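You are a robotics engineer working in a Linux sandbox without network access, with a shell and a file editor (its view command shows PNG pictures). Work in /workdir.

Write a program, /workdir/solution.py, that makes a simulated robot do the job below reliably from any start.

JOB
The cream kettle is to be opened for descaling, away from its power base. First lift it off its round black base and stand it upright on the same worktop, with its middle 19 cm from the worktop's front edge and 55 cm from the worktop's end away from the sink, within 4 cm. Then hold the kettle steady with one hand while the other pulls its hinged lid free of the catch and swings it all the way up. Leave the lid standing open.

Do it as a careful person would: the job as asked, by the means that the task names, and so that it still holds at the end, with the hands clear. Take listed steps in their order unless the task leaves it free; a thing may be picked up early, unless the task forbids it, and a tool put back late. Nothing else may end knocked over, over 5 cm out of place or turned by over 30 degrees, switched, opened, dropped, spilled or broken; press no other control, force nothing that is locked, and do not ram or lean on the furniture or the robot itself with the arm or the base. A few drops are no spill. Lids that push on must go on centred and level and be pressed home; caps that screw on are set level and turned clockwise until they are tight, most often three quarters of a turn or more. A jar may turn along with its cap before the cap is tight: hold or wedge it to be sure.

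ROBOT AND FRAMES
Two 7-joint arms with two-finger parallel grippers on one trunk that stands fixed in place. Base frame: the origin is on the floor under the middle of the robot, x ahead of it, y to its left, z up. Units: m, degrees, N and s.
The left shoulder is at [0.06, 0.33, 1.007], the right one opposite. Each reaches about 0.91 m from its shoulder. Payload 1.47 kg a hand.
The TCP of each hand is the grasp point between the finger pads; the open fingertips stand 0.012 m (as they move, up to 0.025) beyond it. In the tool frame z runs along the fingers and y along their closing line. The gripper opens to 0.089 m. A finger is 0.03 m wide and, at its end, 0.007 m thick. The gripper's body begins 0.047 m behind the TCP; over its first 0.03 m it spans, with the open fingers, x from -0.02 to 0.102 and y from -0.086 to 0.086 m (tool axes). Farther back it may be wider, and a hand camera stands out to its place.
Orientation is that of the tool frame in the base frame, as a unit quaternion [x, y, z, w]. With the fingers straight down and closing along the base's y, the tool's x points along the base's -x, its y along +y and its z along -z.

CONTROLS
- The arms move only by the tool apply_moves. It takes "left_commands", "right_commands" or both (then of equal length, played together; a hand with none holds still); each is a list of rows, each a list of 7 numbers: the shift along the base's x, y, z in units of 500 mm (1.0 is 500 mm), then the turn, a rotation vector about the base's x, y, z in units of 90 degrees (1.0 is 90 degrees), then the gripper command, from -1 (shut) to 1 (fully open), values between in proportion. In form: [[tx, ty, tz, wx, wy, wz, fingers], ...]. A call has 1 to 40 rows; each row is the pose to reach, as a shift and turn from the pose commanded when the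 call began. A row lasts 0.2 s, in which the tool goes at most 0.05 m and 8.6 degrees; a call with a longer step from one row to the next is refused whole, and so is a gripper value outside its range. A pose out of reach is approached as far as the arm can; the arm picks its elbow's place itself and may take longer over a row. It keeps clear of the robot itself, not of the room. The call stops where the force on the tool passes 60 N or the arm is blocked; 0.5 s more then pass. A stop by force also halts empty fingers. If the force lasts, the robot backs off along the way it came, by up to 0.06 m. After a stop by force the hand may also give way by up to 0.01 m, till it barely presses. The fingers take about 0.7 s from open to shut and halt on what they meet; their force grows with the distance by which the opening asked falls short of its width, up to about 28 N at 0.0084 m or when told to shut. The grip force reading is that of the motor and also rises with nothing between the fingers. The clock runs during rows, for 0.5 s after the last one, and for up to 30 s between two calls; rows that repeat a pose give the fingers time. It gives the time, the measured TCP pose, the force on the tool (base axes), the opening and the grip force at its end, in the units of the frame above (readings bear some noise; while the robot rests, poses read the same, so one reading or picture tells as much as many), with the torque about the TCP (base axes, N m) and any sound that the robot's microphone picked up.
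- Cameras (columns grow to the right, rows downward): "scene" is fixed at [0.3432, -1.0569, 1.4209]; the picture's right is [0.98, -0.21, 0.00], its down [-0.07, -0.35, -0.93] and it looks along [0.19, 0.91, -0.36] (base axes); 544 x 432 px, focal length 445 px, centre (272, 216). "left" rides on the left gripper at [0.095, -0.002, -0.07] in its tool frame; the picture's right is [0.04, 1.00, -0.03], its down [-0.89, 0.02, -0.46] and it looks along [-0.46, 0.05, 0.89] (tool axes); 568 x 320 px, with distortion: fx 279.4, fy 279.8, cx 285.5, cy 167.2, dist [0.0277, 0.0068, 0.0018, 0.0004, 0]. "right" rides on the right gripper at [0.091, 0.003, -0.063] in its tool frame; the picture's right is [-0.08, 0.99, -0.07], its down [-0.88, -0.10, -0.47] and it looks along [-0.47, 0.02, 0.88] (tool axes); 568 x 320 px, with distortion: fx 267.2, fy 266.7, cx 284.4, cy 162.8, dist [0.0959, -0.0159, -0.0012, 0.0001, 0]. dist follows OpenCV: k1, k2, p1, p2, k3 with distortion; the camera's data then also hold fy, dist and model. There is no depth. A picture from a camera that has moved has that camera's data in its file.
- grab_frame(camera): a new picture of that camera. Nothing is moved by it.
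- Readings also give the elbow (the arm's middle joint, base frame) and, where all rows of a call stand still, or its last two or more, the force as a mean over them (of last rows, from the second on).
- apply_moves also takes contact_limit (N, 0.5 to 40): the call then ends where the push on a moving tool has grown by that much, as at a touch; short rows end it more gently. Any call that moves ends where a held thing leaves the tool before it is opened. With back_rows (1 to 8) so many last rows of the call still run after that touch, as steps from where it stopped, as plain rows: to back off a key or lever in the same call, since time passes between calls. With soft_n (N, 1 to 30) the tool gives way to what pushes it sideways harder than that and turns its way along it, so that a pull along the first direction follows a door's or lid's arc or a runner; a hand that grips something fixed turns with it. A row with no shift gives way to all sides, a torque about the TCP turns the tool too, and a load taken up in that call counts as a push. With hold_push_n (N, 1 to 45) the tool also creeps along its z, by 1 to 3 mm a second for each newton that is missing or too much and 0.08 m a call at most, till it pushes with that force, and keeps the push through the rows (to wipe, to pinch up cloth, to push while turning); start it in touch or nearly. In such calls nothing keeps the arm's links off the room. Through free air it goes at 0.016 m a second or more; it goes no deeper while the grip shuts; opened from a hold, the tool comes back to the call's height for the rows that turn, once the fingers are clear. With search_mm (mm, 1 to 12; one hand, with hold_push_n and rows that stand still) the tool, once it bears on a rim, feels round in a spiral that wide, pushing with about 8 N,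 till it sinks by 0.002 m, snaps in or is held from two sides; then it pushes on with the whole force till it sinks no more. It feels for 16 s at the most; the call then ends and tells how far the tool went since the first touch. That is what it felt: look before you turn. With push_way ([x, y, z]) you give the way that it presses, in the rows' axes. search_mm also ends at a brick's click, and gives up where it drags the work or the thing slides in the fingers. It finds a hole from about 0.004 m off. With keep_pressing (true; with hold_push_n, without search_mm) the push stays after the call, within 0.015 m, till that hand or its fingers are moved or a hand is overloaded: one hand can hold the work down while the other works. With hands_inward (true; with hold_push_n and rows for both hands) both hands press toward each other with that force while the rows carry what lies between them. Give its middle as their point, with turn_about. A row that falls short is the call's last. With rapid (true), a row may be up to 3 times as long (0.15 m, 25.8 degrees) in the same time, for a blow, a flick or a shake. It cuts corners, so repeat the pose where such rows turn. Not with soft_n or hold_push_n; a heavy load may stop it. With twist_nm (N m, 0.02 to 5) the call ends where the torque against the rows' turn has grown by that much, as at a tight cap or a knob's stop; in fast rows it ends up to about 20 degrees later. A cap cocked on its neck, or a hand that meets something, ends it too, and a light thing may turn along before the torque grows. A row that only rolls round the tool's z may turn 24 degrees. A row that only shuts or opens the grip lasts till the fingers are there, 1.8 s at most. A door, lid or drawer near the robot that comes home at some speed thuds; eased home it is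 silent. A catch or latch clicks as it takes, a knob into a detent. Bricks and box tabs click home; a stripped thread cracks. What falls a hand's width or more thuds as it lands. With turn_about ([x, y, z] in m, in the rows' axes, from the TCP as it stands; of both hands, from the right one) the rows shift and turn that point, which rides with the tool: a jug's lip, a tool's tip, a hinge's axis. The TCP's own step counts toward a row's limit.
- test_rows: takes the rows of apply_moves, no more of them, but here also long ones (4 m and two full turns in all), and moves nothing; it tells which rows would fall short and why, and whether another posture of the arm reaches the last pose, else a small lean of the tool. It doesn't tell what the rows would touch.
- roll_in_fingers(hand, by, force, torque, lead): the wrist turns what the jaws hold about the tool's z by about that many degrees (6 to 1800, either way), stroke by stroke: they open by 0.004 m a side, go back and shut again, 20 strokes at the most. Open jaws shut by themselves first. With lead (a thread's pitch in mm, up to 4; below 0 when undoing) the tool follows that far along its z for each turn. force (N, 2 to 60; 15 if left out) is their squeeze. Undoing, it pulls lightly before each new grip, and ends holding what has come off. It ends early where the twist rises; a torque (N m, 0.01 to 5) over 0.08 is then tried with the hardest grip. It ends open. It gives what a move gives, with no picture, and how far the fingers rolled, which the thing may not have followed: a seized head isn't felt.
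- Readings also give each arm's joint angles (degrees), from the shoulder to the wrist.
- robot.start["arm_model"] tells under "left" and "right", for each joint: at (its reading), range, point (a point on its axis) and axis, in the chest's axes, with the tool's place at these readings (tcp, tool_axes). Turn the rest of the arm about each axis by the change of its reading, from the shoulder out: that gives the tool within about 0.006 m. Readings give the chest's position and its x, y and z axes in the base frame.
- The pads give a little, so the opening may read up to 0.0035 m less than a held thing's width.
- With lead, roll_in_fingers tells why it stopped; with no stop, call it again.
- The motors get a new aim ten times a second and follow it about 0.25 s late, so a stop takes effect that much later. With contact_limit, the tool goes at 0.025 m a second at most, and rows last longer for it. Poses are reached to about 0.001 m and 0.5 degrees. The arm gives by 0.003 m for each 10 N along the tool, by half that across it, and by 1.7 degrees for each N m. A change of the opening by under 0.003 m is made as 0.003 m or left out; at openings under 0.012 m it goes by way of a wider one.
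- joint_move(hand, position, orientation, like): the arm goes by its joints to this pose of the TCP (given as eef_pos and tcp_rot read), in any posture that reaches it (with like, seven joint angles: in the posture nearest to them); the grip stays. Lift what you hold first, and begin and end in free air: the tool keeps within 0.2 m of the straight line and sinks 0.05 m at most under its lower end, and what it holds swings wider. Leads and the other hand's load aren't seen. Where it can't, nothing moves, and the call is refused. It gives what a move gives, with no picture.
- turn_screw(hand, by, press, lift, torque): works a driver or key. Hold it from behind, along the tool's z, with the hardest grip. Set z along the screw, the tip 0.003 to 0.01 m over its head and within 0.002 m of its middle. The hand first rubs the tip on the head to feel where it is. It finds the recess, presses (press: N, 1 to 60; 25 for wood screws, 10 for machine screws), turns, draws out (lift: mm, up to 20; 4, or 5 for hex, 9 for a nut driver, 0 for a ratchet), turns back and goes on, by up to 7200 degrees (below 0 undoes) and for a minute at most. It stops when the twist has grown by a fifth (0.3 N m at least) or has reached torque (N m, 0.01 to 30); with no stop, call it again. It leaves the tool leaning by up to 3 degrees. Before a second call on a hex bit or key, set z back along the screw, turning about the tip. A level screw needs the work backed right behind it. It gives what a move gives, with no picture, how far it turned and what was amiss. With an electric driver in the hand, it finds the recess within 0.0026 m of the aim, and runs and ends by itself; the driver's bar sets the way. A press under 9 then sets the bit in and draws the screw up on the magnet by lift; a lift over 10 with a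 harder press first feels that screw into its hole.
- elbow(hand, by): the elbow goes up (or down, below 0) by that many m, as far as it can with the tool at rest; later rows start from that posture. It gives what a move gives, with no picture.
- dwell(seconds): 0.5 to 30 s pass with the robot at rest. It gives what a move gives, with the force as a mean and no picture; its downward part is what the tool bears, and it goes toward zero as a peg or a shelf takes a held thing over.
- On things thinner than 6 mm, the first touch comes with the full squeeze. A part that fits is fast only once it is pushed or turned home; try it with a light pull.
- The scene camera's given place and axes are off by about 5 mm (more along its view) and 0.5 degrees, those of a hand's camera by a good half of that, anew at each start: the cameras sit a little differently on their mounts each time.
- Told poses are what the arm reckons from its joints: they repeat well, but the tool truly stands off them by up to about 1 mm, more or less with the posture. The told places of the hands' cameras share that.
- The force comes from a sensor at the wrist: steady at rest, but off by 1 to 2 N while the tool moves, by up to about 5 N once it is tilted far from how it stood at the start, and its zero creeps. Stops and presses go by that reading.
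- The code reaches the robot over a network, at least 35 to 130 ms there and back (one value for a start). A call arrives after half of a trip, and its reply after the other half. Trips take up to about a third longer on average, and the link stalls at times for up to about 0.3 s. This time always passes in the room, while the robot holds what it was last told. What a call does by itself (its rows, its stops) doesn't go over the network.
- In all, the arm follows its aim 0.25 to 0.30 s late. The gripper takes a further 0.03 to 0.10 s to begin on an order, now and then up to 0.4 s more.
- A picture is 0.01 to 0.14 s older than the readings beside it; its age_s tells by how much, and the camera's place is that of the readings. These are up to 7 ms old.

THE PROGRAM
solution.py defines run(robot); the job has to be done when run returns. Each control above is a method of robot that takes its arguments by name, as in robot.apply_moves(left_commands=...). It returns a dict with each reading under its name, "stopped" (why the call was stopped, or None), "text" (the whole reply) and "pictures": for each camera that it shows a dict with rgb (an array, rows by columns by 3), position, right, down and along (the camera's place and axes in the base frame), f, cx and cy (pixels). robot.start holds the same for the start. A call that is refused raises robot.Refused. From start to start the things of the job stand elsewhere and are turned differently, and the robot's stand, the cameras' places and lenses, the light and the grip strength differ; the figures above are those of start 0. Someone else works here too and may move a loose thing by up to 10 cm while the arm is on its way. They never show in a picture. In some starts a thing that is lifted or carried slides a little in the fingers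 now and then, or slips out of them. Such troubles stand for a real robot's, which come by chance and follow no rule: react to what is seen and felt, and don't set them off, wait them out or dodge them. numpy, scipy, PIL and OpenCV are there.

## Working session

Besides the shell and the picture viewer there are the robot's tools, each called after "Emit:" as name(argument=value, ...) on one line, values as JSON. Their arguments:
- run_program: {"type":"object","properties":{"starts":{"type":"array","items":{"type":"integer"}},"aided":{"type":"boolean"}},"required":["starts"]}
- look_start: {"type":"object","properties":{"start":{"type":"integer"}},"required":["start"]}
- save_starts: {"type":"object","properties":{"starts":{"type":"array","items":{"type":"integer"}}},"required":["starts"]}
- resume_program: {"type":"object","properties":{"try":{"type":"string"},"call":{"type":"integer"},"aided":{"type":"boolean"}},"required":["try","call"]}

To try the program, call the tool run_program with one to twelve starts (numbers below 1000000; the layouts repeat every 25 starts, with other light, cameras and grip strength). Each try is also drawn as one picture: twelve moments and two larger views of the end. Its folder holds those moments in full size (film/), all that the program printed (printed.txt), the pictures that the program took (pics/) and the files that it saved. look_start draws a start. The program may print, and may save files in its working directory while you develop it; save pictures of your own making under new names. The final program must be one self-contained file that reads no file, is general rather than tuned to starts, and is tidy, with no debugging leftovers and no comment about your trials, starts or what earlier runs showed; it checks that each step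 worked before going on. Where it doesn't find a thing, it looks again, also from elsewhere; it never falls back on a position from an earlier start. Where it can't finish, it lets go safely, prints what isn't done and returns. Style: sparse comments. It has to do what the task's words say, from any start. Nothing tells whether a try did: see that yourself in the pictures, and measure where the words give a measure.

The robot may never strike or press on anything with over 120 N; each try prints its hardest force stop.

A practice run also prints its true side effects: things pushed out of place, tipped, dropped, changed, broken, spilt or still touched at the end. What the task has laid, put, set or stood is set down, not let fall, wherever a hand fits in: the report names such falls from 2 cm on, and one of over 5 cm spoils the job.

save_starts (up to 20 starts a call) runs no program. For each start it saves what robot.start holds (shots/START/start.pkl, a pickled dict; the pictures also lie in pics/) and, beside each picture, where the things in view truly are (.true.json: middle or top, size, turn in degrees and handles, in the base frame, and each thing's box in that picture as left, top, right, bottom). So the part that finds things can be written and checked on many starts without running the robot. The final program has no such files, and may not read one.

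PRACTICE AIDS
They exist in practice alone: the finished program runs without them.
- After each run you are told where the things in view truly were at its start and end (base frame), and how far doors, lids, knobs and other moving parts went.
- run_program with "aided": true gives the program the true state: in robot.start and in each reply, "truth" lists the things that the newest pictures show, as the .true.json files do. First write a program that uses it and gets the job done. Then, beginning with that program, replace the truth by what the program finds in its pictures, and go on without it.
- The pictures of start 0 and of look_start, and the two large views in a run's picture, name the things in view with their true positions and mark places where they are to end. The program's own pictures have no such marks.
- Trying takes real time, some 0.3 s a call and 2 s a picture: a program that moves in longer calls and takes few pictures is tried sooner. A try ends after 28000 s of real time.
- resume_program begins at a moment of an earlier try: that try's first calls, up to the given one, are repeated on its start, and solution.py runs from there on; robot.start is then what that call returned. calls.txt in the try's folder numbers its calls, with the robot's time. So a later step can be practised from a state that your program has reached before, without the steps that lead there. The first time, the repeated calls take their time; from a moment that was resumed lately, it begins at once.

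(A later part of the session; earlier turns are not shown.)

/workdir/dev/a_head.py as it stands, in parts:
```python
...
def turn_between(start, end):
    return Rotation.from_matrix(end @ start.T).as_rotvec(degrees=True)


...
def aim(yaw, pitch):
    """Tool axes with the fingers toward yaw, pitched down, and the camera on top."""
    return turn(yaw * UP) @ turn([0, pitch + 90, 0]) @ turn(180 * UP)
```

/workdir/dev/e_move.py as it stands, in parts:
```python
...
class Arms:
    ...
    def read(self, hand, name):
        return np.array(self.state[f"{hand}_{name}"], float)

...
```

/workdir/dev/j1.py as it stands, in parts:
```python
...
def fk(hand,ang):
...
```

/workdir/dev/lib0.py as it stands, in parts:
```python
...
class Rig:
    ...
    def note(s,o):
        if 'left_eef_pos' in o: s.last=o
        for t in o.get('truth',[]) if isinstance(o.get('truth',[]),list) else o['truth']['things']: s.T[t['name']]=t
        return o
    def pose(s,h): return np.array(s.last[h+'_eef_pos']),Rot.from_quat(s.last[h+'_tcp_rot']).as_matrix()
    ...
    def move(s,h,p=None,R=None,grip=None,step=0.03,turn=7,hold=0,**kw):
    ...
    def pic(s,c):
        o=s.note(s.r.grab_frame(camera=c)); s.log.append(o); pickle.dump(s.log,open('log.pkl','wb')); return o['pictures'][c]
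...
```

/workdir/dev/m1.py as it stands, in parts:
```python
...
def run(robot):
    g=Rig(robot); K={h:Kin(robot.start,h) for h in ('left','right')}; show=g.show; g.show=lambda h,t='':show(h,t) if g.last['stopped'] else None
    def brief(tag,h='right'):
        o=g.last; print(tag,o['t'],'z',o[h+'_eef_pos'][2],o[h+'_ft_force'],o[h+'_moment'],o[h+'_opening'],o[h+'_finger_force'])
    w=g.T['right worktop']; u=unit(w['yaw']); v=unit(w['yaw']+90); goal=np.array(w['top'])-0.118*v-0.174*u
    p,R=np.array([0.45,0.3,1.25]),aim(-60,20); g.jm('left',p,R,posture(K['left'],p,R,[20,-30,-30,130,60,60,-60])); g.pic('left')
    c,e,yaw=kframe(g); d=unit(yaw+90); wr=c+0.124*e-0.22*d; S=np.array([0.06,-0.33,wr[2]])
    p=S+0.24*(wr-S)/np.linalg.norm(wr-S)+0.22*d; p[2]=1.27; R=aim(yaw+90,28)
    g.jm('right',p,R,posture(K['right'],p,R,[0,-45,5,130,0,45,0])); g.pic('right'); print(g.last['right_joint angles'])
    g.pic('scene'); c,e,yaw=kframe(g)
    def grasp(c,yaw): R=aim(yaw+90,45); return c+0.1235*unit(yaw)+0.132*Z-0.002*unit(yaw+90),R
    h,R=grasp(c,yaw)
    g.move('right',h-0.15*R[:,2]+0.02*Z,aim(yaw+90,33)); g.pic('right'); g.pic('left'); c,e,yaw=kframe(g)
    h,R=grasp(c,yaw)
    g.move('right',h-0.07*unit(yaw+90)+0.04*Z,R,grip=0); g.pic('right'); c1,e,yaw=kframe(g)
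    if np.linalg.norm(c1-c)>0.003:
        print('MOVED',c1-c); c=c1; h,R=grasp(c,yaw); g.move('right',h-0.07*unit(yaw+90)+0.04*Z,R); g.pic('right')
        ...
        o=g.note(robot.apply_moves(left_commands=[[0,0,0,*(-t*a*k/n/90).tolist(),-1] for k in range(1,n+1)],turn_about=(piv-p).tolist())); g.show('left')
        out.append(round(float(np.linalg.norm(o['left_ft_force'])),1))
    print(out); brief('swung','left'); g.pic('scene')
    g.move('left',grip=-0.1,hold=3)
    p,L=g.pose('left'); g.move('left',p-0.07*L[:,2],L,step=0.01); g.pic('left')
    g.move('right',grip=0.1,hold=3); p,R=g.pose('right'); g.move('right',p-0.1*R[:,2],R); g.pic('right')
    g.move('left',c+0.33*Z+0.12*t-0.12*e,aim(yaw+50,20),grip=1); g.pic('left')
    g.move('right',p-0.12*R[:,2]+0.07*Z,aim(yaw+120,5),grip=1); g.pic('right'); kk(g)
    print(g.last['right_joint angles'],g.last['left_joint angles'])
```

```bash
cd /workdir/dev && cat lib0.py; cat m4.py | head -70
```

```text
import pickle
np.set_printoptions(precision=4,suppress=True,linewidth=200)
class Rig:
    def __init__(s,robot):
        s.r=robot; s.last=robot.start; s.grip={h:(1.0 if robot.start[h+'_finger_force']<5 else -1.0) for h in('left','right')}; s.T={}; s.note(robot.start); s.log=[]
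    def note(s,o):
        if 'left_eef_pos' in o: s.last=o
        for t in o.get('truth',[]) if isinstance(o.get('truth',[]),list) else o['truth']['things']: s.T[t['name']]=t
        return o
    def pose(s,h): return np.array(s.last[h+'_eef_pos']),Rot.from_quat(s.last[h+'_tcp_rot']).as_matrix()
    def show(s,h,tag=''):
        o=s.last; print(tag,h,'t',o['t'],'p',o[h+'_eef_pos'],'F',o[h+'_ft_force'],'M',o[h+'_moment'],'open',o[h+'_opening'],o[h+'_finger_force'],'q',o[h+'_joint angles'],'stop',o['stopped'],list(o.get('pictures',{})),[l for l in o['text'].split('\n') if 'sound' in l or 'heard' in l])
    def move(s,h,p=None,R=None,grip=None,step=0.03,turn=7,hold=0,**kw):
        p0,R0=s.pose(h); p=p0 if p is None else np.array(p); R=R0 if R is None else R
        if grip is not None: s.grip[h]=grip
        w=Rot.from_matrix(R@R0.T).as_rotvec(degrees=True)
        n=int(max(1,np.ceil(np.linalg.norm(p-p0)/step),np.ceil(np.linalg.norm(w)/turn)))
        rows=[[*((p-p0)*k/n/0.5),*(w*k/n/90),s.grip[h]] for k in range(1,n+1)]; rows+=rows[-1:]*hold
        o=s.note(s.r.apply_moves(**{h+'_commands':np.array(rows[:40]).tolist()},**kw)); s.show(h,'move')
        if n>40 and not o['stopped']: return s.move(h,p,R,None,step,turn,hold,**kw)
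        return o
    def jm(s,h,p,R,like=None):
        kw={} if like is None else {'like':[float(x) for x in like]}
        o=s.note(s.r.joint_move(hand=h,position=[float(x) for x in p],orientation=Rot.from_matrix(R).as_quat().tolist(),**kw)); s.show(h,'jm'); return o
    def pic(s,c):
        o=s.note(s.r.grab_frame(camera=c)); s.log.append(o); pickle.dump(s.log,open('log.pkl','wb')); return o['pictures'][c]
Z=np.array([0,0,1.])
def unit(yaw): return np.array([np.cos(np.radians(yaw)),np.sin(np.radians(yaw)),0])
def kframe(g):
    l=g.T['kettle lid']; k=g.T['kettle']; e=unit(k['yaw'])
    return np.array(l['pivot'])-0.062*e-[0,0,0.199],e,k['yaw']
def kk(g):
    g.pic('scene'); k=g.T['kettle']; print('   kettle',k['centre'],k['yaw'],k['tilt'],k['foot_top_z'],'lid',g.T['kettle lid']['now'])
def run(robot):
    g=Rig(robot); g.show=lambda *a:None; g.grip['right']=0.1
    g.pic('scene'); g.pic('left'); c,e,yaw=kframe(g); t=unit(yaw-90); B=np.c_[e,t,Z]
    def br(tag): o=g.last; print(tag,(o['right_ft_force']@B).round(1),(o['right_moment']@B).round(2),o['right_opening'],o['right_eef_pos'])
    R=Rot.from_rotvec(t*5.5,degrees=True).as_matrix()@aim(yaw+105,28); h=c+0.1245*e+0.105*Z-0.005*R[:,2]
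    g.move('right',h-0.03*R[:,2],R); g.move('right',h,R,contact_limit=4); g.move('right',grip=-1,hold=3); br('shut')
    g.note(robot.apply_moves(right_commands=[[0,0,-0.001*k/0.5,0,0,0,-1] for k in range(1,9)],contact_limit=8)); br('press'); kk(g)
    c,e,yaw=kframe(g); t=unit(yaw-90); piv=c+0.062*e+0.199*Z; L=aim(yaw+40,25); p=c-0.012*e+0.233*Z-0.012*L[:,2]
    g.move('left',p-0.06*L[:,2],L); g.move('left',p,L,grip=0.1,contact_limit=4); F0=np.array(g.last['left_ft_force']); g.move('left',grip=-1,hold=3)
    p0,R0=g.pose('left'); d=Z; k=0
    def rep():
        o=g.last; p,R=g.pose('left'); g.pic('scene'); F=o['left_ft_force']-F0; a=lambda p:np.degrees(np.arctan2((p-piv)@Z,-(p-piv)@e))
        print(k,((p-p0)@B*1000).round(),round(a(p)-a(p0),1),'F',(F@B).round(1),'tq',round(np.cross(p-piv,F)@t,2),round(np.array(o['left_moment'])@t,2),(o['right_ft_force']@B).round(),o['right_opening'],round(np.array(o['right_moment'])@t,2),g.T['kettle lid']['now'],g.T['kettle']['tilt'],((g.T['kettle lid']['handles'][0]-p)@R*1000).round())
    for k in range(1,14):
        o=g.note(robot.apply_moves(left_commands=[[*(d*0.003*j/2/0.5),*(-t*0.9*j/2/90),-1] for j in (1,2)])); rep()
        if g.T['kettle lid']['now']>2: print(o['text'][-300:]); break
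    for k in range(8):
        p,_=g.pose('left'); F=g.last['left_ft_force']-F0; r=(p-piv)-(p-piv)@t*t; r/=np.linalg.norm(r); s=(F@r*r+F@t*t)*0.0003
        o=g.note(robot.apply_moves(left_commands=[[*(s*j/5/0.5),*(-t*2*j/90),-1] for j in range(1,6)],turn_about=(piv-p).tolist(),contact_limit=5)); rep()
        if o['stopped']: print(o['stopped']); break
```

View /workdir/runs/018_start55/film/05_109s.png

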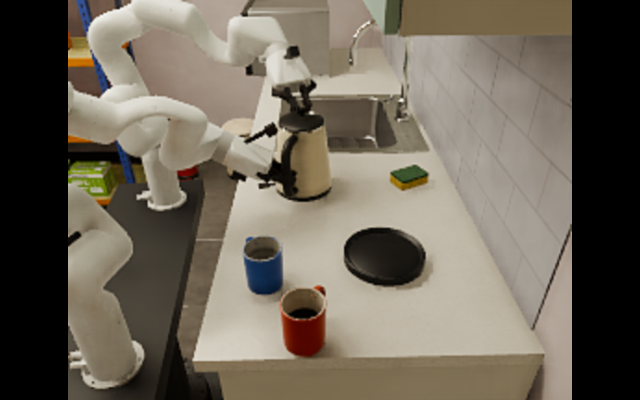

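```bash
cd /workdir && cat dev/b_shape.py dev/b_model.py; grep -H "^[0-9]* (" runs/01[78]_*/printed.txt | cut -c1-90
```

```text
# ---------------------------------------------------------------- shapes

DARK, LIGHT, UNSURE = range(3)


def subdivide(points, step):
    points = np.array(points, float)
    pieces = [np.linspace(a, b, int(np.ceil(length(b - a) / step)), endpoint=False)
              for a, b in zip(points, points[1:])]
    return np.vstack(pieces + [points[-1:]])


def skin(rings):
    beside = np.roll(rings, 1, axis=1)
    return np.stack([rings[:-1], beside[:-1], beside[1:], rings[1:]], 2).reshape(-1, 4, 3)


def lathe(profile, sides=36):
    return skin(np.array([r * spokes(sides) + z * UP for r, z in subdivide(profile, 0.015)]))


def tube(path, radius):
    """A round bar along a path in the x-z plane."""
    path = np.insert(subdivide(path, 0.01), 1, 0.0, axis=1)
    across = np.cross(unit(np.gradient(path, axis=0)), [0, 1, 0])
    angle = np.radians(np.arange(0, 360, 24))[:, None]
    return skin(path[:, None] + radius * (np.cos(angle) * across[:, None] + np.sin(angle) * [0, 1, 0]))


def box(x, y, z):
    rim = np.array([[x[0], y[0]], [x[1], y[0]], [x[1], y[1]], [x[0], y[1]]])
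    rim = subdivide([*rim, rim[0]], 0.012)[:-1]
    middle = np.tile(rim.mean(0), (len(rim), 1))
    layers = [(middle, z[0]), *((rim, h) for h, in subdivide([[z[0]], [z[1]]], 0.012)), (middle, z[1])]
    return skin(np.array([np.insert(ring, 2, h, axis=1) for ring, h in layers]))


def bend(start, corner, end):
    s = np.linspace(0, 1, 7)[:, None]
    return (1 - s) ** 2 * start + 2 * s * (1 - s) * np.array(corner) + s ** 2 * end


HANDLE_PATH = [(0.062, 0.177), *bend((0.074, 0.179), (0.1235, 0.1875), (0.1226, 0.146)), (0.125, 0.1),
               *bend((0.1257, 0.07), (0.1215, 0.0495), (0.103, 0.0435)), (0.077, 0.036)]
SWITCH = np.vstack([box((0.078, 0.098), (-0.005, 0.005), (0.02, 0.024)),
                    box((0.098, 0.1255), (-0.012, 0.012), (0.019, 0.025))]) @ turn(-60 * UP).T
BODY = [
    (lathe([(0.075, 0.013), (0.0788, 0.021), (0.071, 0.1), (0.056, 0.196)]), LIGHT),
    (lathe([(0.0775, 0.0), (0.0775, 0.013)]), DARK),
    (lathe([(0.052, 0.194), (0.0, 0.185)]), UNSURE),
    (lathe([(0.02, 0.175), (0.033, 0.196), (0.0, 0.196)], 12) + [-0.047, 0, 0], UNSURE),
    (box((0.057, 0.064), (-0.0145, 0.0145), (0.196, 0.202)), DARK),
    (tube(HANDLE_PATH, 0.0115), DARK),
    (SWITCH, DARK),
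]
LID = [
    lathe([(0.0594, 0.1966), (0.0574, 0.2016), (0.04, 0.206), (0.0, 0.208)]).clip([-0.042, -1, -1]),
    lathe([(0.006, -0.013), (0.006, -0.005), (0.012, -0.002), (0.012, 0.002), (0.008, 0.005), (0, 0.006)], 16) + KNOB,
]
BASE = lathe([(BASE_RADIUS, -BASE_SEAT), (BASE_RADIUS, 0.01), (0.079, 0.01), (0.07, -0.002), (0.0, -0.002)])
OPEN_FINGERS = [(box((-0.0147, 0.0147), (0.0446, outer), span) * [1, side, 1], tone) for side in (-1, 1)
                for outer, span, tone in ((0.0523, (-0.006, 0.0104), DARK), (0.056, (-0.04, -0.006), UNSURE))]

# Circles (x, y, radius) in the kettle frame that have to stay clear of the mugs.
FOOTPRINT = np.array([[0, 0, 0.08], [0.048, -0.083, 0.016], [0.057, -0.099, 0.018], [0.1, 0, 0.012], [0.125, 0, 0.014]])
STEADYING_HAND = np.array([[0.15, 0, 0.012], [0.155, -0.04, 0.015], [0.15, -0.11, 0.02]])


runs/018_start50/printed.txt:17 (81, 55, 0) (80, 33, 1) (81, 55, 0)
runs/018_start51/printed.txt:17 (0, 47, 1) (83, 28, 0) (84, 41, 1)
runs/018_start52/printed.txt:17 (83, 54, 1) (83, 33, 3) (83, 54, 1)
runs/018_start55/printed.txt:16 (7, 165, 15) (8, 158, 16) (8, 158, 17)
runs/018_start55/printed.txt:16 (7, 166, 15) (9, 153, 16) (9, 152, 16)
runs/018_start55/printed.txt:16 (7, 161, 15) (9, 157, 17) (9, 148, 17)
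runs/018_start55/printed.txt:16 (6, 159, 14) (9, 150, 16) (9, 155, 16)
runs/018_start55/printed.txt:16 (7, 163, 15) (9, 151, 15) (9, 152, 16)
runs/018_start56/printed.txt:17 (82, 43, 2) (81, 28, 1) (82, 43, 2)
runs/018_start62/printed.txt:16 (0, 109, 6) (82, 27, 2) (83, 36, 2)
```

```bash
cd /workdir/dev && cat > m5.py <<'E'
Z=np.array([0,0,1.])
def unit(yaw): return np.array([np.cos(np.radians(yaw)),np.sin(np.radians(yaw)),0])
def kframe(g):
    l=g.T['kettle lid']; k=g.T['kettle']; e=unit(k['yaw'])
    return np.array(l['pivot'])-0.062*e-[0,0,0.199],e,k['yaw']
def run(robot):
    g=Rig(robot); g.show=lambda *a:None; g.grip['left']=0.1
    g.pic('scene'); g.pic('left'); c,e,yaw=kframe(g); y=unit(yaw+90); B=np.c_[e,y,Z]
    o=g.note(robot.elbow(hand='left',by=-0.07)); print(o['left_elbow'],o['left_joint angles'],o['left_eef_pos'])
    F0=np.array(o['left_ft_force']); M0=np.array(o['left_moment']); g.move('left',grip=-1,hold=3); p0,_=g.pose('left'); q0,Q0=g.pose('right')
    def rep():
        o=g.last; p,R=g.pose('left'); q,Q=g.pose('right'); g.pic('scene'); F=o['left_ft_force']-F0; K=g.T['kettle']; piv=np.array(g.T['kettle lid']['pivot'])
        print(k,((p-p0)@B*1000).round(),'F',(F@B).round(),'tq',round((np.cross(p-piv,F)+o['left_moment']-M0)@y,2),'R',(o['right_ft_force']@B).round(),o['right_opening'],round(np.array(o['right_moment'])@y,2),round(Rot.from_matrix(Q@Q0.T).as_rotvec(degrees=True)@y,1),'lid',g.T['kettle lid']['now'],K['tilt'],round((K['foot_top_z'][0]-c[2])*1000),((g.T['kettle lid']['handles'][0]-p)@R*1000).round())
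    for k in range(1,18):
        o=g.note(robot.apply_moves(left_commands=[[*(Z*0.003*j/2/0.5),*(y*0.5*j/2/90),-1] for j in (1,2)])); rep()
        if g.T['kettle lid']['now']>2 or o['stopped']: print(o['stopped']); break
E
cat kin.py lib0.py m5.py > ../solution.py
```

```text
(no output)
```

Emit:
resume_program(try="018_start55", call=62, aided=true)

```text
start 55: the program ran to its end; ended at 122 s after 38 calls; force stops 0; side effects: kettle lid is still touched; kettle is still touched; picture: runs/019_start55/film.png
truly, at the start (base frame, m): kettle middle [0.658, -0.278, 1.028], turned -103.0 degrees; right worktop top [0.614, -0.127, 0.914], turned -95.0 degrees; kettle lid middle [0.664, -0.251, 1.128], turned to -0.0 degrees (shut 0.0, open 82.0); mug middle [0.392, -0.28, 0.961], turned 117.0 degrees
truly, at the end (base frame, m): kettle middle [0.495, 0.045, 1.03], turned -112.0 degrees; right worktop top [0.614, -0.127, 0.914], turned -95.0 degrees; kettle lid middle [0.501, 0.062, 1.133], turned to 0.2 degrees (shut 0.0, open 82.0); kettle switch middle [0.401, 0.066, 0.951], turned to 0.0 degrees (shut 0.0, open 14.0); mug middle [0.392, -0.28, 0.961], turned 117.0 degrees; kettle base middle [0.665, -0.247, 0.925], turned -103.0 degrees; sponge middle [0.813, 0.074, 0.93]; mug middle [0.479, -0.439, 0.961], turned 57.0 degrees
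truly, parts that move: kettle lid turns from 0 (shut) to 82 (open) degrees: -0 at the start, -0 to 0.2 on the way, 0.2 at the end; tap spout turns from 0 (shut) to 60 (open) degrees: 0 at the start, 0 to 0 on the way, 0 at the end; kettle switch turns from 0 (shut) to 14 (open) degrees: 0 at the start, 0 to 0 on the way, 0 at the end; top drawer slides from 0 (shut) to 475 (open) mm: 0 at the start, 0 to 0 on the way, 0 at the end; second drawer slides from 0 (shut) to 475 (open) mm: 0 at the start, 0 to 0 on the way, 0 at the end
[0.098, 0.5151, 1.2372] [87.9, -43.7, -59.2, 130.7, 21.1, 28.2, -66.9] [0.5106, 0.0914, 1.1516]
1 [0. 1. 0.] F [ 0. -0. -6.] tq -0.62 R [-3.  2.  4.] 0.0229 1.16 0.0 lid 0.1 0 1 [-10.   1.  17.]
2 [1. 0. 1.] F [ -0.  -0. -16.] tq -1.44 R [-1.  1.  4.] 0.0229 1.0 0.3 lid 0.1 0 0 [-10.   2.  16.]
3 [1. 0. 3.] F [  1.  -0. -18.] tq -0.98 R [-2.  1.  6.] 0.0231 0.69 0.7 lid 0.1 1 1 [-10.   1.  17.]
4 [2. 0. 5.] F [  0.  -0. -19.] tq -1.68 R [-2.  1.  6.] 0.0231 1.3 1.0 lid 0.1 1 2 [-10.   1.  17.]
5 [ 3. -0.  7.] F [  1.  -0. -20.] tq -1.2 R [-2.  1.  8.] 0.0231 0.93 1.2 lid 0.1 1 2 [-10.   1.  17.]
6 [3. 0. 9.] F [  1.  -1. -21.] tq -1.76 R [-2.  1.  9.] 0.0231 1.51 1.5 lid 0.1 2 4 [-10.   2.  16.]
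7 [ 3. -0. 11.] F [  2.  -1. -23.] tq -1.5 R [-3.  2. 11.] 0.0231 1.28 1.9 lid 0.1 2 4 [-9.  1. 17.]
8 [ 4. -1. 13.] F [  3.  -1. -24.] tq -1.93 R [-4.  1. 12.] 0.0231 1.64 2.1 lid 0.1 3 5 [-10.   1.  17.]
9 [ 4. -0. 15.] F [  3.  -0. -25.] tq -1.81 R [-5.  1. 13.] 0.0237 1.62 2.0 lid 0.2 3 6 [-10.   1.  17.]
10 [ 5. -0. 17.] F [  3.  -1. -26.] tq -1.94 R [-5.  2. 14.] 0.0237 1.64 2.4 lid 0.2 4 7 [-9.  2. 17.]
11 [ 6. -1. 19.] F [  4.  -0. -27.] tq -1.85 R [-5.  1. 15.] 0.0239 1.62 2.5 lid 0.2 4 7 [-10.   1.  17.]
12 [ 7. -1. 20.] F [  4.   0. -27.] tq -1.86 R [-6.  0. 15.] 0.0244 1.54 2.3 lid 0.2 4 8 [-10.   1.  17.]
13 [ 8. -1. 20.] F [  4.   1. -27.] tq -1.95 R [-6.  0. 14.] 0.0244 1.6 2.3 lid 0.2 5 7 [-10.   1.  17.]
14 [ 8. -2. 21.] F [  4.   1. -27.] tq -1.89 R [-5. -0. 15.] 0.0244 1.6 2.3 lid 0.2 5 8 [-10.   1.  16.]
15 [ 9. -3. 23.] F [  3.   2. -28.] tq -1.99 R [-5. -1. 15.] 0.0247 1.59 2.3 lid 0.2 5 7 [-10.   1.  17.]
16 [10. -2. 23.] F [  3.   2. -27.] tq -1.93 R [-5. -1. 15.] 0.0252 1.59 2.3 lid 0.2 6 8 [-9.  1. 16.]
17 [10. -4. 24.] F [  4.   3. -28.] tq -1.96 R [-5. -2. 15.] 0.0252 1.6 2.3 lid 0.2 6 8 [-10.   1.  17.]
```

```bash
cd /workdir && for r in 018_start50 018_start51 018_start52 018_start56 018_start62 017_start34 017_start36 017_start39; do echo $r; python3 - <<E
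import re,numpy as np
L=[l for l in open('runs/$r/moves.txt').read().split('\n') if ' left ' in l]
out=[]
for l in L:
    g=[np.array(eval(x)) for x in re.findall(r'\[[^\]]*\]',l)]; op,ff=map(float,l.split('] ')[3].split()[:2])
    if op<0.03:
        if not out: z0=g[0][2]; print('grip',ff,end=' ')
        out.append((round((g[0][2]-z0)*1000),round(float(g[1][2]))))
print(*out[:13])
E
done; grep -h held runs/018_*/printed.txt | cut -c1-40; cat runs/01[345]_start39/printed.txt | cut -c1-150 | head -60
```

```text
018_start50
grip 27.5 (0, 2) (1, -1) (5, -3) (7, -4) (10, -4) (12, -5) (25, -5) (36, -2) (44, -2) (50, 0) (53, 0) (53, -1) (51, 1)
018_start51
grip 25.2 (0, 0) (0, -5) (8, -1) (8, -2) (11, -3) (24, -3) (34, -2) (43, -2) (49, -1) (52, -2) (53, -1) (51, -1) (50, -1)
018_start52
grip 27.8 (0, 2) (0, -2) (7, -2) (9, -3) (11, -5) (23, -3) (34, -2) (42, 1) (48, 1) (52, 0) (53, -4) (51, 1) (51, 2)
018_start56
grip 27.5 (0, 1) (0, -4) (6, -2) (7, -3) (10, -5) (12, -5) (24, -4) (35, -4) (43, -4) (49, -1) (52, -2) (53, -3) (50, -1)
018_start62
grip 26.1 (0, 0) (0, -6) (1, -14) (11, -4) (24, -4) (34, -1) (41, 2) (48, 2) (52, 0) (53, -2) (51, -1) (51, -1) (50, -2)
017_start34
grip 28.1 (0, 0) (0, -6) (2, -10) (5, -12) (7, -12) (15, -13) (21, 0) (2, 0) (2, -6) (3, -13) (15, -4) (26, -3) (35, 0)
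017_start36
grip 20.8 (0, -5) (0, -9) (1, -17) (13, -8) (25, -7) (35, -4) (42, -2) (49, -1) (53, -2) (54, -4) (52, -3) (52, -2) (51, -5)
017_start39
grip 28.0 (0, 2) (0, -4) (1, -10) (2, -14) (4, -16) (6, -17) (8, -18) (10, -20) (12, -20) (12, -20) (28, -7) (28, -6) (27, -4)
33s held tilt 1 0.862 12.6 0.025 0.001 -
36s held tilt 1 1 12.7 0.025 -0.002 0.00
34s held tilt 1 0.939 11.8 0.025 -0.001 
32s held tilt 1 0.948 11.7 0.025 -0.000 
34s held tilt 1 0.939 11.8 0.025 0.002 0
34s held tilt 1 0.951 9 0.025 -0.001 0.0
1.5 [-0.2 -1.1 -0. ] dev [ 0.7 -0.4 -0.9] F [2.  0.9 0.7] [0.5 0.4 0.7] 0.0237 [ 14 -30 -16 136  61  57 -95] 0.0 0 []
3.0 [-0.5 -2.4  0. ] dev [ 0.9 -0.4 -1.9] F [ 2.1  1.2 -3.1] [-0.8 -0.   0.4] 0.0237 [ 14 -30 -15 136  60  56 -94] 0.1 1 []
4.5 [-0.3 -4.1 -0.3] dev [ 1.1 -0.7 -2.1] F [ 3.   0.7 -5.8] [-2.4  0.1  0.5] 0.0237 [ 14 -30 -14 135  59  56 -94] 0.1 2 []
6.0 [-0.5 -5.6 -0. ] dev [ 0.9 -0.5 -2.5] F [ 2.6  0.6 -6.3] [-2.3  0.3  0.3] 0.0237 [ 14 -30 -13 135  58  56 -93] 0.1 2 []
10.0 [-0.5 -9.5  0.2] dev [ 1.1 -0.5 -3.9] F [ 2.7 -0.  -9.6] [-1.4  1.   0.1] 0.0237 [ 13 -31 -11 134  54  54 -90] 0.1 3 []
16.0 [ -0.7 -15.9   0.3] dev [ 0.   0.2 -5.1] F [  1.9   0.1 -14.4] [-1.4  1.2  3.8] 0.0237 [ 11 -32  -7 133  48  53 -87] 0.1 5 []
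22.0 [ -0.5 -21.8   0.1] dev [-1.3  0.  -6.4] F [  0.9   0.2 -17.5] [-0.6  0.6  6.8] 0.0237 [ 10 -32  -3 132  43  52 -84] 0.1 6 []
28.0 [ -0.9 -27.6   0.1] dev [-2.7  0.3 -7.3] F [ -0.6   1.1 -20.2] [ 0.8 -0.5  9. ] 0.0231 [  8 -32   1 130  37  52 -80] 0.2 7 []
34.0 [  1.1 -34.2  -0. ] dev [ 0.2 -0.6  3.8] F [ 5.4  2.2 -7.7] [-5.4 -1.1  2.6] 0.0237 [  7 -33   5 128  32  51 -78] 31.3 2 []
40.0 [  0.7 -40.3   0.2] dev [0.3 0.2 3.4] F [ 4.4  2.5 -7.7] [-5.  -1.2  2.7] 0.0237 [  5 -34   9 126  26  52 -74] 37.0 2 []
46.0 [  0.5 -45.9  -0.3] dev [0.7 0.4 3.2] F [ 4.   2.4 -8.2] [-4.1 -0.6  1.6] 0.0237 [  3 -33  13 125  21  52 -72] 42.6 2 []
52.0 [  0.4 -51.5  -0.2] dev [1.  0.9 3. ] F [ 3.2  2.3 -7.5] [-3.8 -1.1  0.4] 0.0237 [  1 -33  17 123  15  53 -69] 48.2 2 []
58.0 [  0.3 -57.5  -0.5] dev [1.4 1.  2.9] F [ 2.7  1.6 -8. ] [-2.2 -0.4  1.2] 0.0237 [  0 -33  22 121  10  54 -66] 54.2 2 []
64.0 [ -0.1 -63.7  -0.5] dev [0.7 1.1 2.5] F [ 2.1  2.7 -7.3] [-2.4 -0.6  0. ] 0.0237 [ -2 -32  26 120   5  56 -64] 59.8 1 []
70.0 [ -0.3 -69.6  -0.7] dev [0.1 1.1 2.6] F [ 1.9  2.5 -6.1] [-2.4 -0.9 -0.8] 0.0237 [ -6 -32  32 118   0  57 -62] 65.1 1 []
76.0 [ -0.1 -75.7  -0.6] dev [-0.3  1.6  2.7] F [ 1.1  2.2 -2.9] [-1.5 -0.1 -2.6] 0.0237 [ -8 -32  36 117  -5  58 -60] 70.7 1 []
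82.0 [  0.  -81.5  -0.6] dev [-0.4  1.1  2.6] F [ 0.   1.7 -3.3] [ 0.5  0.6 -3.3] 0.0231 [-10 -32  41 116  -9  60 -58] 76.3 1 []
dir -0.45 [-1.4 -2.1  2.6] [0.4  0.07 0.38]
3 [-0.3 -0.2  0.3] F [ 0.4 -0.3 -5. ] tq 0.39 -0.19 0.0237 0.0237 0.38 0.0 0 [-10.  -1.  16.] []
6 [-0.3 -0.4  0.7] F [ 2.6  0.6 -7.2] tq 0.49 -0.37 0.0237 0.0237 0.46 0.0 1 [-9. -1. 16.] []
9 [-0.5 -0.1  1.5] F [  3.3  -1.4 -10.8] tq 0.75 -0.25 0.0237 0.0237 0.32 0.1 1 [-10.  -1.  17.] []
12 [-0.9  0.   2.4] F [  4.4  -1.1 -12.1] tq 0.82 -0.1 0.0237 0.0237 0.2 0.1 1 [-10.  -0.  16.] []
15 [-1.1 -0.4  4.4] F [  6.5  -0.7 -14. ] tq 0.87 -0.14 0.0237 0.0231 0.21 0.1 1 [-10.  -1.  16.] []
18 [-1.4 -0.1  6.1] F [  8.7   0.6 -15.2] tq 0.87 -0.47 0.0237 0.0231 0.53 0.1 2 [-10.  -1.  17.] []
21 [-1.5  0.2  7.6] F [  7.5  -0.4 -16.3] tq 1.0 -0.11 0.0237 0.0231 0.12 0.1 2 [-10.   0.  17.] []
24 [-1.9  0.4  9.2] F [ 10.5   0.7 -17.6] tq 0.96 -0.44 0.0237 0.0231 0.71 0.1 2 [-11.  -0.  16.] []
27 [-2.4  0.4 10.7] F [ 11.5   0.6 -18.9] tq 1.01 -0.43 0.0237 0.0231 0.57 0.1 2 [-10.  -0.  17.] []
30 [-2.5 -0.2 12.7] F [ 11.2   0.2 -20.5] tq 1.14 -0.23 0.0237 0.0227 0.16 0.1 3 [-10.  -1.  17.] []
33 [-3.1  0.4 14.2] F [ 12.6   0.7 -21.8] tq 1.17 -0.24 0.0237 0.0227 0.15 0.1 3 [-10.  -1.  18.] []
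shut? -0.0
dir -0.2 [-1.3 -0.2  3.2] [0.35 0.18 0.03]
3 [0.7 0.1 0.8] F [ 0.9 -0.8 -6.8] tq 0.52 -0.37 0.0237 0.0231 0.45 0.0 2 [-9. -0. 17.] []
6 [ 0.4 -0.1  1.6] F [  3.1  -0.4 -10.6] tq 0.74 -0.42 0.0237 0.0227 0.41 0.1 2 [-8. -1. 17.] []
9 [0.9 0.3 3.7] F [  3.   -1.3 -12.5] tq 0.89 -0.25 0.0237 0.0227 -0.03 0.1 2 [-9. -1. 17.] []
12 [ 0.9 -0.   5.1] F [  5.9  -0.1 -13.1] tq 0.81 -0.55 0.0237 0.0227 0.51 0.1 2 [-9. -0. 18.] []
15 [1.  0.5 7.4] F [  4.   -1.2 -14.8] tq 1.02 -0.25 0.0237 0.0227 -0.22 0.1 3 [-9. -1. 18.] []
18 [0.9 0.1 9. ] F [  5.7  -0.6 -16.3] tq 1.05 -0.36 0.0237 0.0227 0.05 0.1 3 [-9. -0. 18.] []
21 [ 0.8  0.6 10.9] F [  6.3  -0.7 -18. ] tq 1.16 -0.38 0.0237 0.0227 -0.22 0.1 3 [-9. -1. 18.] []
24 [ 1.1  0.3 13.3] F [  8.1   0.6 -18.7] tq 1.1 -0.65 0.0237 0.0227 0.27 0.1 4 [-10.  -1.  18.] []
27 [ 1.3  0.3 14.8] F [  7.   -0.2 -20.3] tq 1.27 -0.39 0.0237 0.0227 -0.47 0.1 4 [-9. -1. 18.] []
30 [ 0.8  0.5 16.4] F [  7.4  -0.5 -21.7] tq 1.36 -0.35 0.0237 0.0227 -0.62 0.1 4 [-10.  -1.  19.] []
33 [ 0.7  1.  18.2] F [  9.5   0.6 -22.4] tq 1.29 -0.63 0.0237 0.0227 -0.02 0.1 4 [-9. -0. 19.] []
shut? -0.0
dir 0.1 [-1.1 -0.6  2.8] [ 0.32  0.12 -0.04]
3 [ 0.5 -0.2  1. ] F [-0.  -1.3 -5.7] tq 0.47 -0.27 0.0237 0.0227 0.27 0.1 2 [-9. -1. 16.] []
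6 [ 1.3 -0.7  3.4] F [  2.   -0.2 -10.3] tq 0.75 -0.56 0.0237 0.0227 0.35 0.0 2 [-9.  0. 17.] []
9 [ 2.3 -0.2  5. ] F [  2.3  -0.7 -12.3] tq 0.88 -0.5 0.0237 0.0227 0.26 0.1 3 [-9. -0. 16.] []
12 [ 2.9 -0.1  6.8] F [  2.1  -0.4 -14.8] tq 1.08 -0.33 0.0237 0.0227 -0.17 0.1 3 [-8. -0. 17.] []
15 [3.7 0.1 8.5] F [  2.8  -0.2 -15.4] tq 1.07 -0.47 0.0237 0.0227 -0.09 0.1 4 [-9. -0. 17.] []
18 [ 4.2  0.1 10.8] F [  3.1   0.8 -16.9] tq 1.16 -0.6 0.0237 0.0227 -0.3 0.1 4 [-9. -1. 17.] []
21 [ 4.8  0.9 13. ] F [  2.9  -0.6 -18.7] tq 1.29 -0.32 0.0237 0.0227 -0.64 0.1 4 [-9. -0. 18.] []
24 [ 5.3  0.6 15.1] F [  2.9   1.1 -19.7] tq 1.36 -0.49 0.0237 0.0227 -0.68 0.1 5 [-9. -0. 18.] []
27 [ 5.9  0.8 17. ] F [  4.1   0.9 -20.5] tq 1.33 -0.69 0.0237 0.0227 -0.45 0.1 5 [-9. -1. 18.] []
30 [ 6.6  0.9 19.3] F [  2.9   0.  -22.8] tq 1.55 -0.35 0.0237 0.0227 -1.18 0.1 6 [-9.  0. 18.] []
33 [ 6.8  1.1 21.1] F [  3.6  -0.4 -23.9] tq 1.58 -0.37 0.0237 0.0227 -1.19 0.1 6 [-9. -0. 18.] []
shut? -0.0
shut [1.3 0.1 0.6] [-0.22 -0.41  0.07] 0.0231 [0.447, 0.0587, 1.0101]
press [2.4 0.9 1.9] [-0.62 -0.39  0.34] 0.0231 [0.447, 0.0594, 1.0097]
   kettle [0.475, 0.15, 1.001] -104.0 0 [0.903, 1.099] lid -0.0
1 [ 0. -1.  0.] 0.1 F [ 0.6  2.1 -5.8] tq 0.45 -0.28 [-1. -1.  0.] 0.0227 -0.67 0.1 0 [-9. -0. 16.]
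```

```bash
cd /workdir/dev && cat > j3.py <<'E'
from j1 import *
from scipy.optimize import least_squares
exec(open('a_head.py').read())
def grav(ang,hand='left'):
    tcp,tool,J,P,A=fk(hand,ang)
    coms=[P[0],P[1]+0.45*(P[2]-P[1]),(P[2]+P[3])/2,P[3]+0.38*(P[4]-P[3]),P[3]+0.8*(P[4]-P[3]),P[5]+0.6*(P[6]-P[5]),tcp-0.15*tool[:,2]]
    ms=[2.38,1.87,1.64,1.73,1.32,1.325,1.45]
    return np.array([sum(ms[k]*9.81*np.cross(A[j],coms[k]-P[j])[2] for k in range(j,7)) for j in range(7)]),J
LIM=np.array([50,50,30,30,30,20,20])
def cap(ang,d=np.array([0,0,1.])):
    g,J=grav(ang); t=J[:3].T@d; c=(LIM-g*np.sign(t))/np.maximum(abs(t),1e-6); return c.min(),c.argmin()+1
def ik(p,Rm,like,hand='left',fix=2):
    def f(a):
        tcp,tool,*_=fk(hand,a); return np.r_[tcp-p,0.005*turn_between(tool,Rm),0.05*(a[fix]-like[fix])]
    r=least_squares(f,np.array(like,float)); return r.x,r.cost
if __name__=='__main__':
    for a in ([17.6,-17.7,-3.7,121.8,56.8,53.7,-87.8],[87.9,-43.7,-59.2,130.7,21.1,28.2,-66.9]): print(grav(a)[0],cap(a))
    knob=np.array([0.516,0.078,1.136])
    for yaw,pitch in ((40,25),(20,25),(0,25),(70,25),(40,45),(20,45),(40,65),(40,88),(0,88)):
        Rm=aim(-112+yaw,pitch); a=np.array([19,-16,-8,125,70,56,-97.]); a,_=ik(knob,Rm,a); a0=a; out=[]
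        for j3s in (range(-10,-130,-20),range(10,130,20)):
            a=a0
            for j3 in j3s:
                a=a.copy(); a[0]-=j3-a[2]; a[2]=j3; a,c=ik(knob,Rm,a)
                if c<1e-6: out.append((j3,round(a[1]),round(cap(a)[0]),int(cap(a)[1])))
        print(yaw,pitch,*sorted(out))
E
python3 j3.py
```

```text
[  0.   -13.89   0.21 -17.89   0.6   -1.17  -0.  ] (np.float64(22.779865070951416), np.int64(4))
[  0.     3.44  11.57 -14.61  -0.27  -1.47  -0.  ] (np.float64(32.713092602365926), np.int64(4))
40 25 (-110, -25, 43, 4) (-90, -40, 51, 4) (-50, -26, 25, 4) (-30, -17, 23, 4) (-10, -15, 24, 4) (10, -15, 24, 4) (30, -17, 25, 4) (50, -25, 30, 4)
20 25 (-110, 5, 31, 4) (-70, -6, 29, 4) (-50, -3, 30, 4) (-30, -2, 30, 4) (-10, -2, 30, 4) (10, -2, 30, 4) (30, -2, 30, 4) (50, -3, 30, 4) (70, -5, 31, 4) (110, 6, 29, 4)
0 25 (-110, 70, 54, 2) (-90, 45, 65, 2) (-70, 28, 61, 4) (-50, 19, 47, 4) (-30, 15, 42, 4) (-10, 14, 40, 4) (10, 14, 38, 4) (30, 15, 37, 4) (50, 19, 37, 4) (70, 27, 40, 4) (90, 47, 39, 3) (110, 79, 21, 3)
70 25 (-50, -30, 27, 4) (-30, -27, 23, 4) (-10, -23, 22, 4) (10, -22, 22, 4) (30, -26, 22, 4) (50, -42, 29, 4)
40 45 (-50, -21, 24, 4) (-30, -14, 23, 4) (-10, -12, 23, 4) (10, -12, 24, 4) (30, -14, 25, 4) (50, -20, 28, 4)
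20 45 (-110, 6, 29, 4) (-70, -7, 27, 4) (-50, -3, 28, 4) (-30, -2, 28, 4) (-10, -2, 28, 4) (10, -2, 28, 4) (30, -2, 28, 4) (50, -3, 28, 4) (70, -6, 29, 4) (110, 7, 27, 4)
40 65 (-110, 19, 30, 4) (-70, -21, 28, 4) (-50, -8, 25, 4) (-30, -6, 25, 4) (-10, -5, 25, 4) (10, -5, 26, 4) (30, -5, 26, 4) (50, -8, 26, 4) (70, -18, 30, 4) (110, 21, 28, 4)
40 88 (-110, 54, 48, 3) (-90, 34, 54, 4) (-70, 20, 37, 4) (-50, 14, 33, 4) (-30, 11, 32, 4) (-10, 10, 32, 4) (10, 10, 32, 4) (30, 11, 32, 4) (50, 14, 33, 4) (70, 20, 37, 4) (90, 34, 52, 4) (110, 54, 46, 3)
0 88 (-110, 54, 49, 3) (-90, 36, 59, 4) (-70, 22, 39, 4) (-50, 15, 35, 4) (-30, 12, 33, 4) (-10, 11, 33, 4) (10, 11, 33, 4) (30, 12, 33, 4) (50, 15, 34, 4) (70, 22, 39, 4) (90, 36, 57, 4) (110, 55, 47, 3)
```

```bash
cd /workdir && ls runs/019_start55/pics | tail -4; python3 -c "
from PIL import Image
import glob
f=Image.open('runs/019_start55/film.png'); print(f.size)
s=Image.open(sorted(glob.glob('runs/019_start55/pics/*scene.png'))[-1]).crop((150,70,350,240)).resize((700,595),Image.LANCZOS)
l=Image.open(sorted(glob.glob('runs/019_start55/pics/*left.png'))[-1])
o=Image.new('RGB',(1268,595)); o.paste(s,(0,0)); o.paste(l,(700,0)); o.save('dev/a.png')"
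```

```text
114_scene.json
114_scene.png
116_scene.json
116_scene.png
(1280, 1000)
```

View /workdir/dev/a.png

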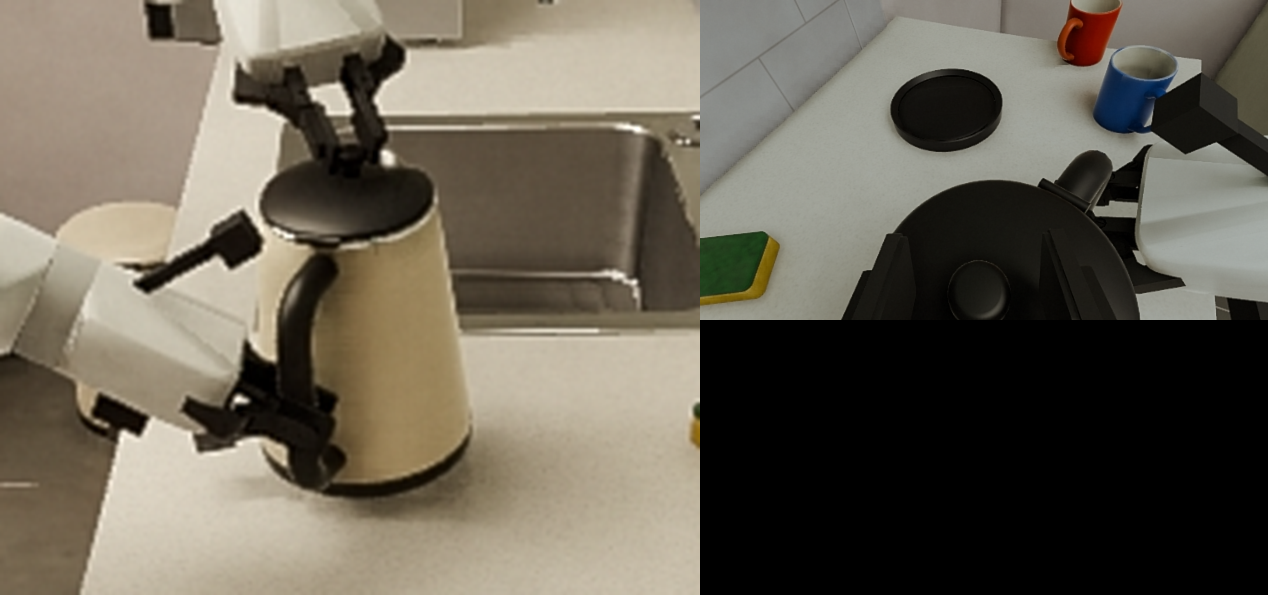

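```bash
cd /workdir/dev && cat > m6.py <<'E'
Z=np.array([0,0,1.])
def unit(yaw): return np.array([np.cos(np.radians(yaw)),np.sin(np.radians(yaw)),0])
def kframe(g):
    l=g.T['kettle lid']; k=g.T['kettle']; e=unit(k['yaw'])
    return np.array(l['pivot'])-0.062*e-[0,0,0.199],e,k['yaw']
def run(robot):
    g=Rig(robot); g.show=lambda *a:None; g.grip['right']=0.1
    g.pic('scene'); g.pic('left'); c,e,yaw=kframe(g); y=unit(yaw+90); B=np.c_[e,y,Z]
    Q=Rot.from_rotvec(-y*5.5,degrees=True).as_matrix()@aim(yaw+105,16); h=c+0.1255*e-0.002*y+0.107*Z
    g.move('right',h-0.04*Q[:,2],Q); g.move('right',h,Q,contact_limit=4); o=g.move('right',grip=-1,hold=3); print(o['right_joint angles'],g.pose('right')[0]-h)
    L=aim(yaw+5,25); p=c-0.012*e+0.233*Z-0.012*L[:,2]
    g.move('left',p-0.06*L[:,2],L); o=g.move('left',p,L,grip=0.1,contact_limit=4); print(o['left_joint angles'])
    F0=np.array(o['left_ft_force']); M0=np.array(o['left_moment']); g.move('left',grip=-1,hold=3); p0,_=g.pose('left'); q0,Q0=g.pose('right')
    def rep():
        o=g.last; p,R=g.pose('left'); q,Q=g.pose('right'); g.pic('scene'); F=o['left_ft_force']-F0; K=g.T['kettle']; piv=np.array(g.T['kettle lid']['pivot'])
        print(k,((p-p0)@B*1000).round(),'F',(F@B).round(),'tq',round((np.cross(p-piv,F)+o['left_moment']-M0)@y,2),'R',(o['right_ft_force']@B).round(),o['right_opening'],round(np.array(o['right_moment'])@y,2),round(Rot.from_matrix(Q@Q0.T).as_rotvec(degrees=True)@y),'lid',g.T['kettle lid']['now'],K['tilt'],K['yaw'],round((K['foot_top_z'][0]-c[2])*1000),((g.T['kettle lid']['handles'][0]-p)@R*1000).round())
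    for k in range(1,13):
        o=g.note(robot.apply_moves(left_commands=[[*(Z*0.002*j/2/0.5),*(y*0.2*j/2/90),-1] for j in (1,2)],right_commands=[[*(-Z*0.001*j/2/0.5),*(-y*2.2*j/2/90),-1] for j in (1,2)])); rep()
        if g.T['kettle lid']['now']>2 or o['stopped']: print(o['stopped']); break
E
cat kin.py lib0.py m6.py > ../solution.py
```

```text
(no output)
```

Emit:
resume_program(try="018_start55", call=53, aided=true)

```text
start 55: the program ran to its end; ended at 109 s after 28 calls; force stops 0; side effects: kettle lid is still touched; kettle is still touched; picture: runs/020_start55/film.png
truly, at the start (base frame, m): kettle middle [0.658, -0.278, 1.028], turned -103.0 degrees; right worktop top [0.614, -0.127, 0.914], turned -95.0 degrees; kettle lid middle [0.664, -0.251, 1.128], turned to -0.0 degrees (shut 0.0, open 82.0); mug middle [0.392, -0.28, 0.961], turned 117.0 degrees
truly, at the end (base frame, m): kettle middle [0.495, 0.042, 1.013], turned -111.0 degrees; right worktop top [0.614, -0.127, 0.914], turned -95.0 degrees; kettle lid middle [0.505, 0.066, 1.132], turned to 18.9 degrees (shut 0.0, open 82.0); kettle switch middle [0.396, 0.054, 0.937], turned to 0.0 degrees (shut 0.0, open 14.0); mug middle [0.392, -0.28, 0.961], turned 117.0 degrees; kettle base middle [0.665, -0.247, 0.925], turned -103.0 degrees; sponge middle [0.813, 0.074, 0.93]; mug middle [0.479, -0.439, 0.961], turned 57.0 degrees
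truly, parts that move: kettle lid turns from 0 (shut) to 82 (open) degrees: -0 at the start, -0 to 19 on the way, 18.9 at the end; tap spout turns from 0 (shut) to 60 (open) degrees: 0 at the start, 0 to 0 on the way, 0 at the end; kettle switch turns from 0 (shut) to 14 (open) degrees: 0 at the start, 0 to 0 on the way, 0 at the end; top drawer slides from 0 (shut) to 475 (open) mm: 0 at the start, 0 to 0 on the way, 0 at the end; second drawer slides from 0 (shut) to 475 (open) mm: 0 at the start, 0 to 0 on the way, 0 at the end
[-30.3, -53.4, 71.7, 146.0, -49.0, 12.3, 102.6] [-0.0004  0.0007 -0.0003]
[27.1, 10.0, -28.0, 95.0, 65.3, 100.3, -110.8]
1 [-1.  0.  0.] F [-2. -1. -5.] tq -0.58 R [1. 1. 1.] 0.0229 1.51 0 lid 0.0 0 -111.0 1 [-9.  1. 16.]
2 [-0.  0.  0.] F [ -1.   1. -11.] tq -0.92 R [1. 1. 4.] 0.0239 1.48 -3 lid 0.1 0 -111.0 1 [-10.   1.  16.]
3 [-0.  1.  0.] F [ -2.  -0. -17.] tq -1.48 R [1. 0. 5.] 0.0255 1.44 -5 lid 0.1 0 -111.0 1 [-10.   1.  16.]
4 [0. 0. 2.] F [ -3.   1. -19.] tq -1.51 R [ 1. -0.  7.] 0.0268 1.63 -7 lid 0.1 0 -111.0 2 [-9.  1. 16.]
5 [0. 0. 3.] F [ -2.   0. -21.] tq -1.57 R [1. 0. 9.] 0.0281 1.74 -9 lid 0.1 0 -111.0 3 [-9.  1. 15.]
6 [1. 1. 4.] F [ -2.   1. -22.] tq -1.63 R [ 1. -0. 10.] 0.0296 1.82 -11 lid 0.1 0 -111.0 3 [-9.  1. 16.]
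7 [0. 1. 5.] F [ -2.   0. -23.] tq -1.76 R [ 0. -0. 11.] 0.0312 1.97 -13 lid 0.2 1 -111.0 3 [-9.  1. 16.]
8 [1. 1. 7.] F [ -1.   1. -25.] tq -1.84 R [ 0.  0. 13.] 0.0325 2.1 -14 lid 0.2 1 -111.0 4 [-9.  2. 16.]
9 [1. 1. 8.] F [ -1.   1. -26.] tq -1.84 R [ 0. -0. 15.] 0.0341 2.26 -16 lid 0.2 1 -111.0 4 [-9.  1. 16.]
10 [ 6. -1. 24.] F [ 6. -0. -4.] tq -0.02 R [-4.  0. 11.] 0.0348 1.75 -19 lid 19.0 1 -111.0 1 [-9.  1. 16.]
None
```

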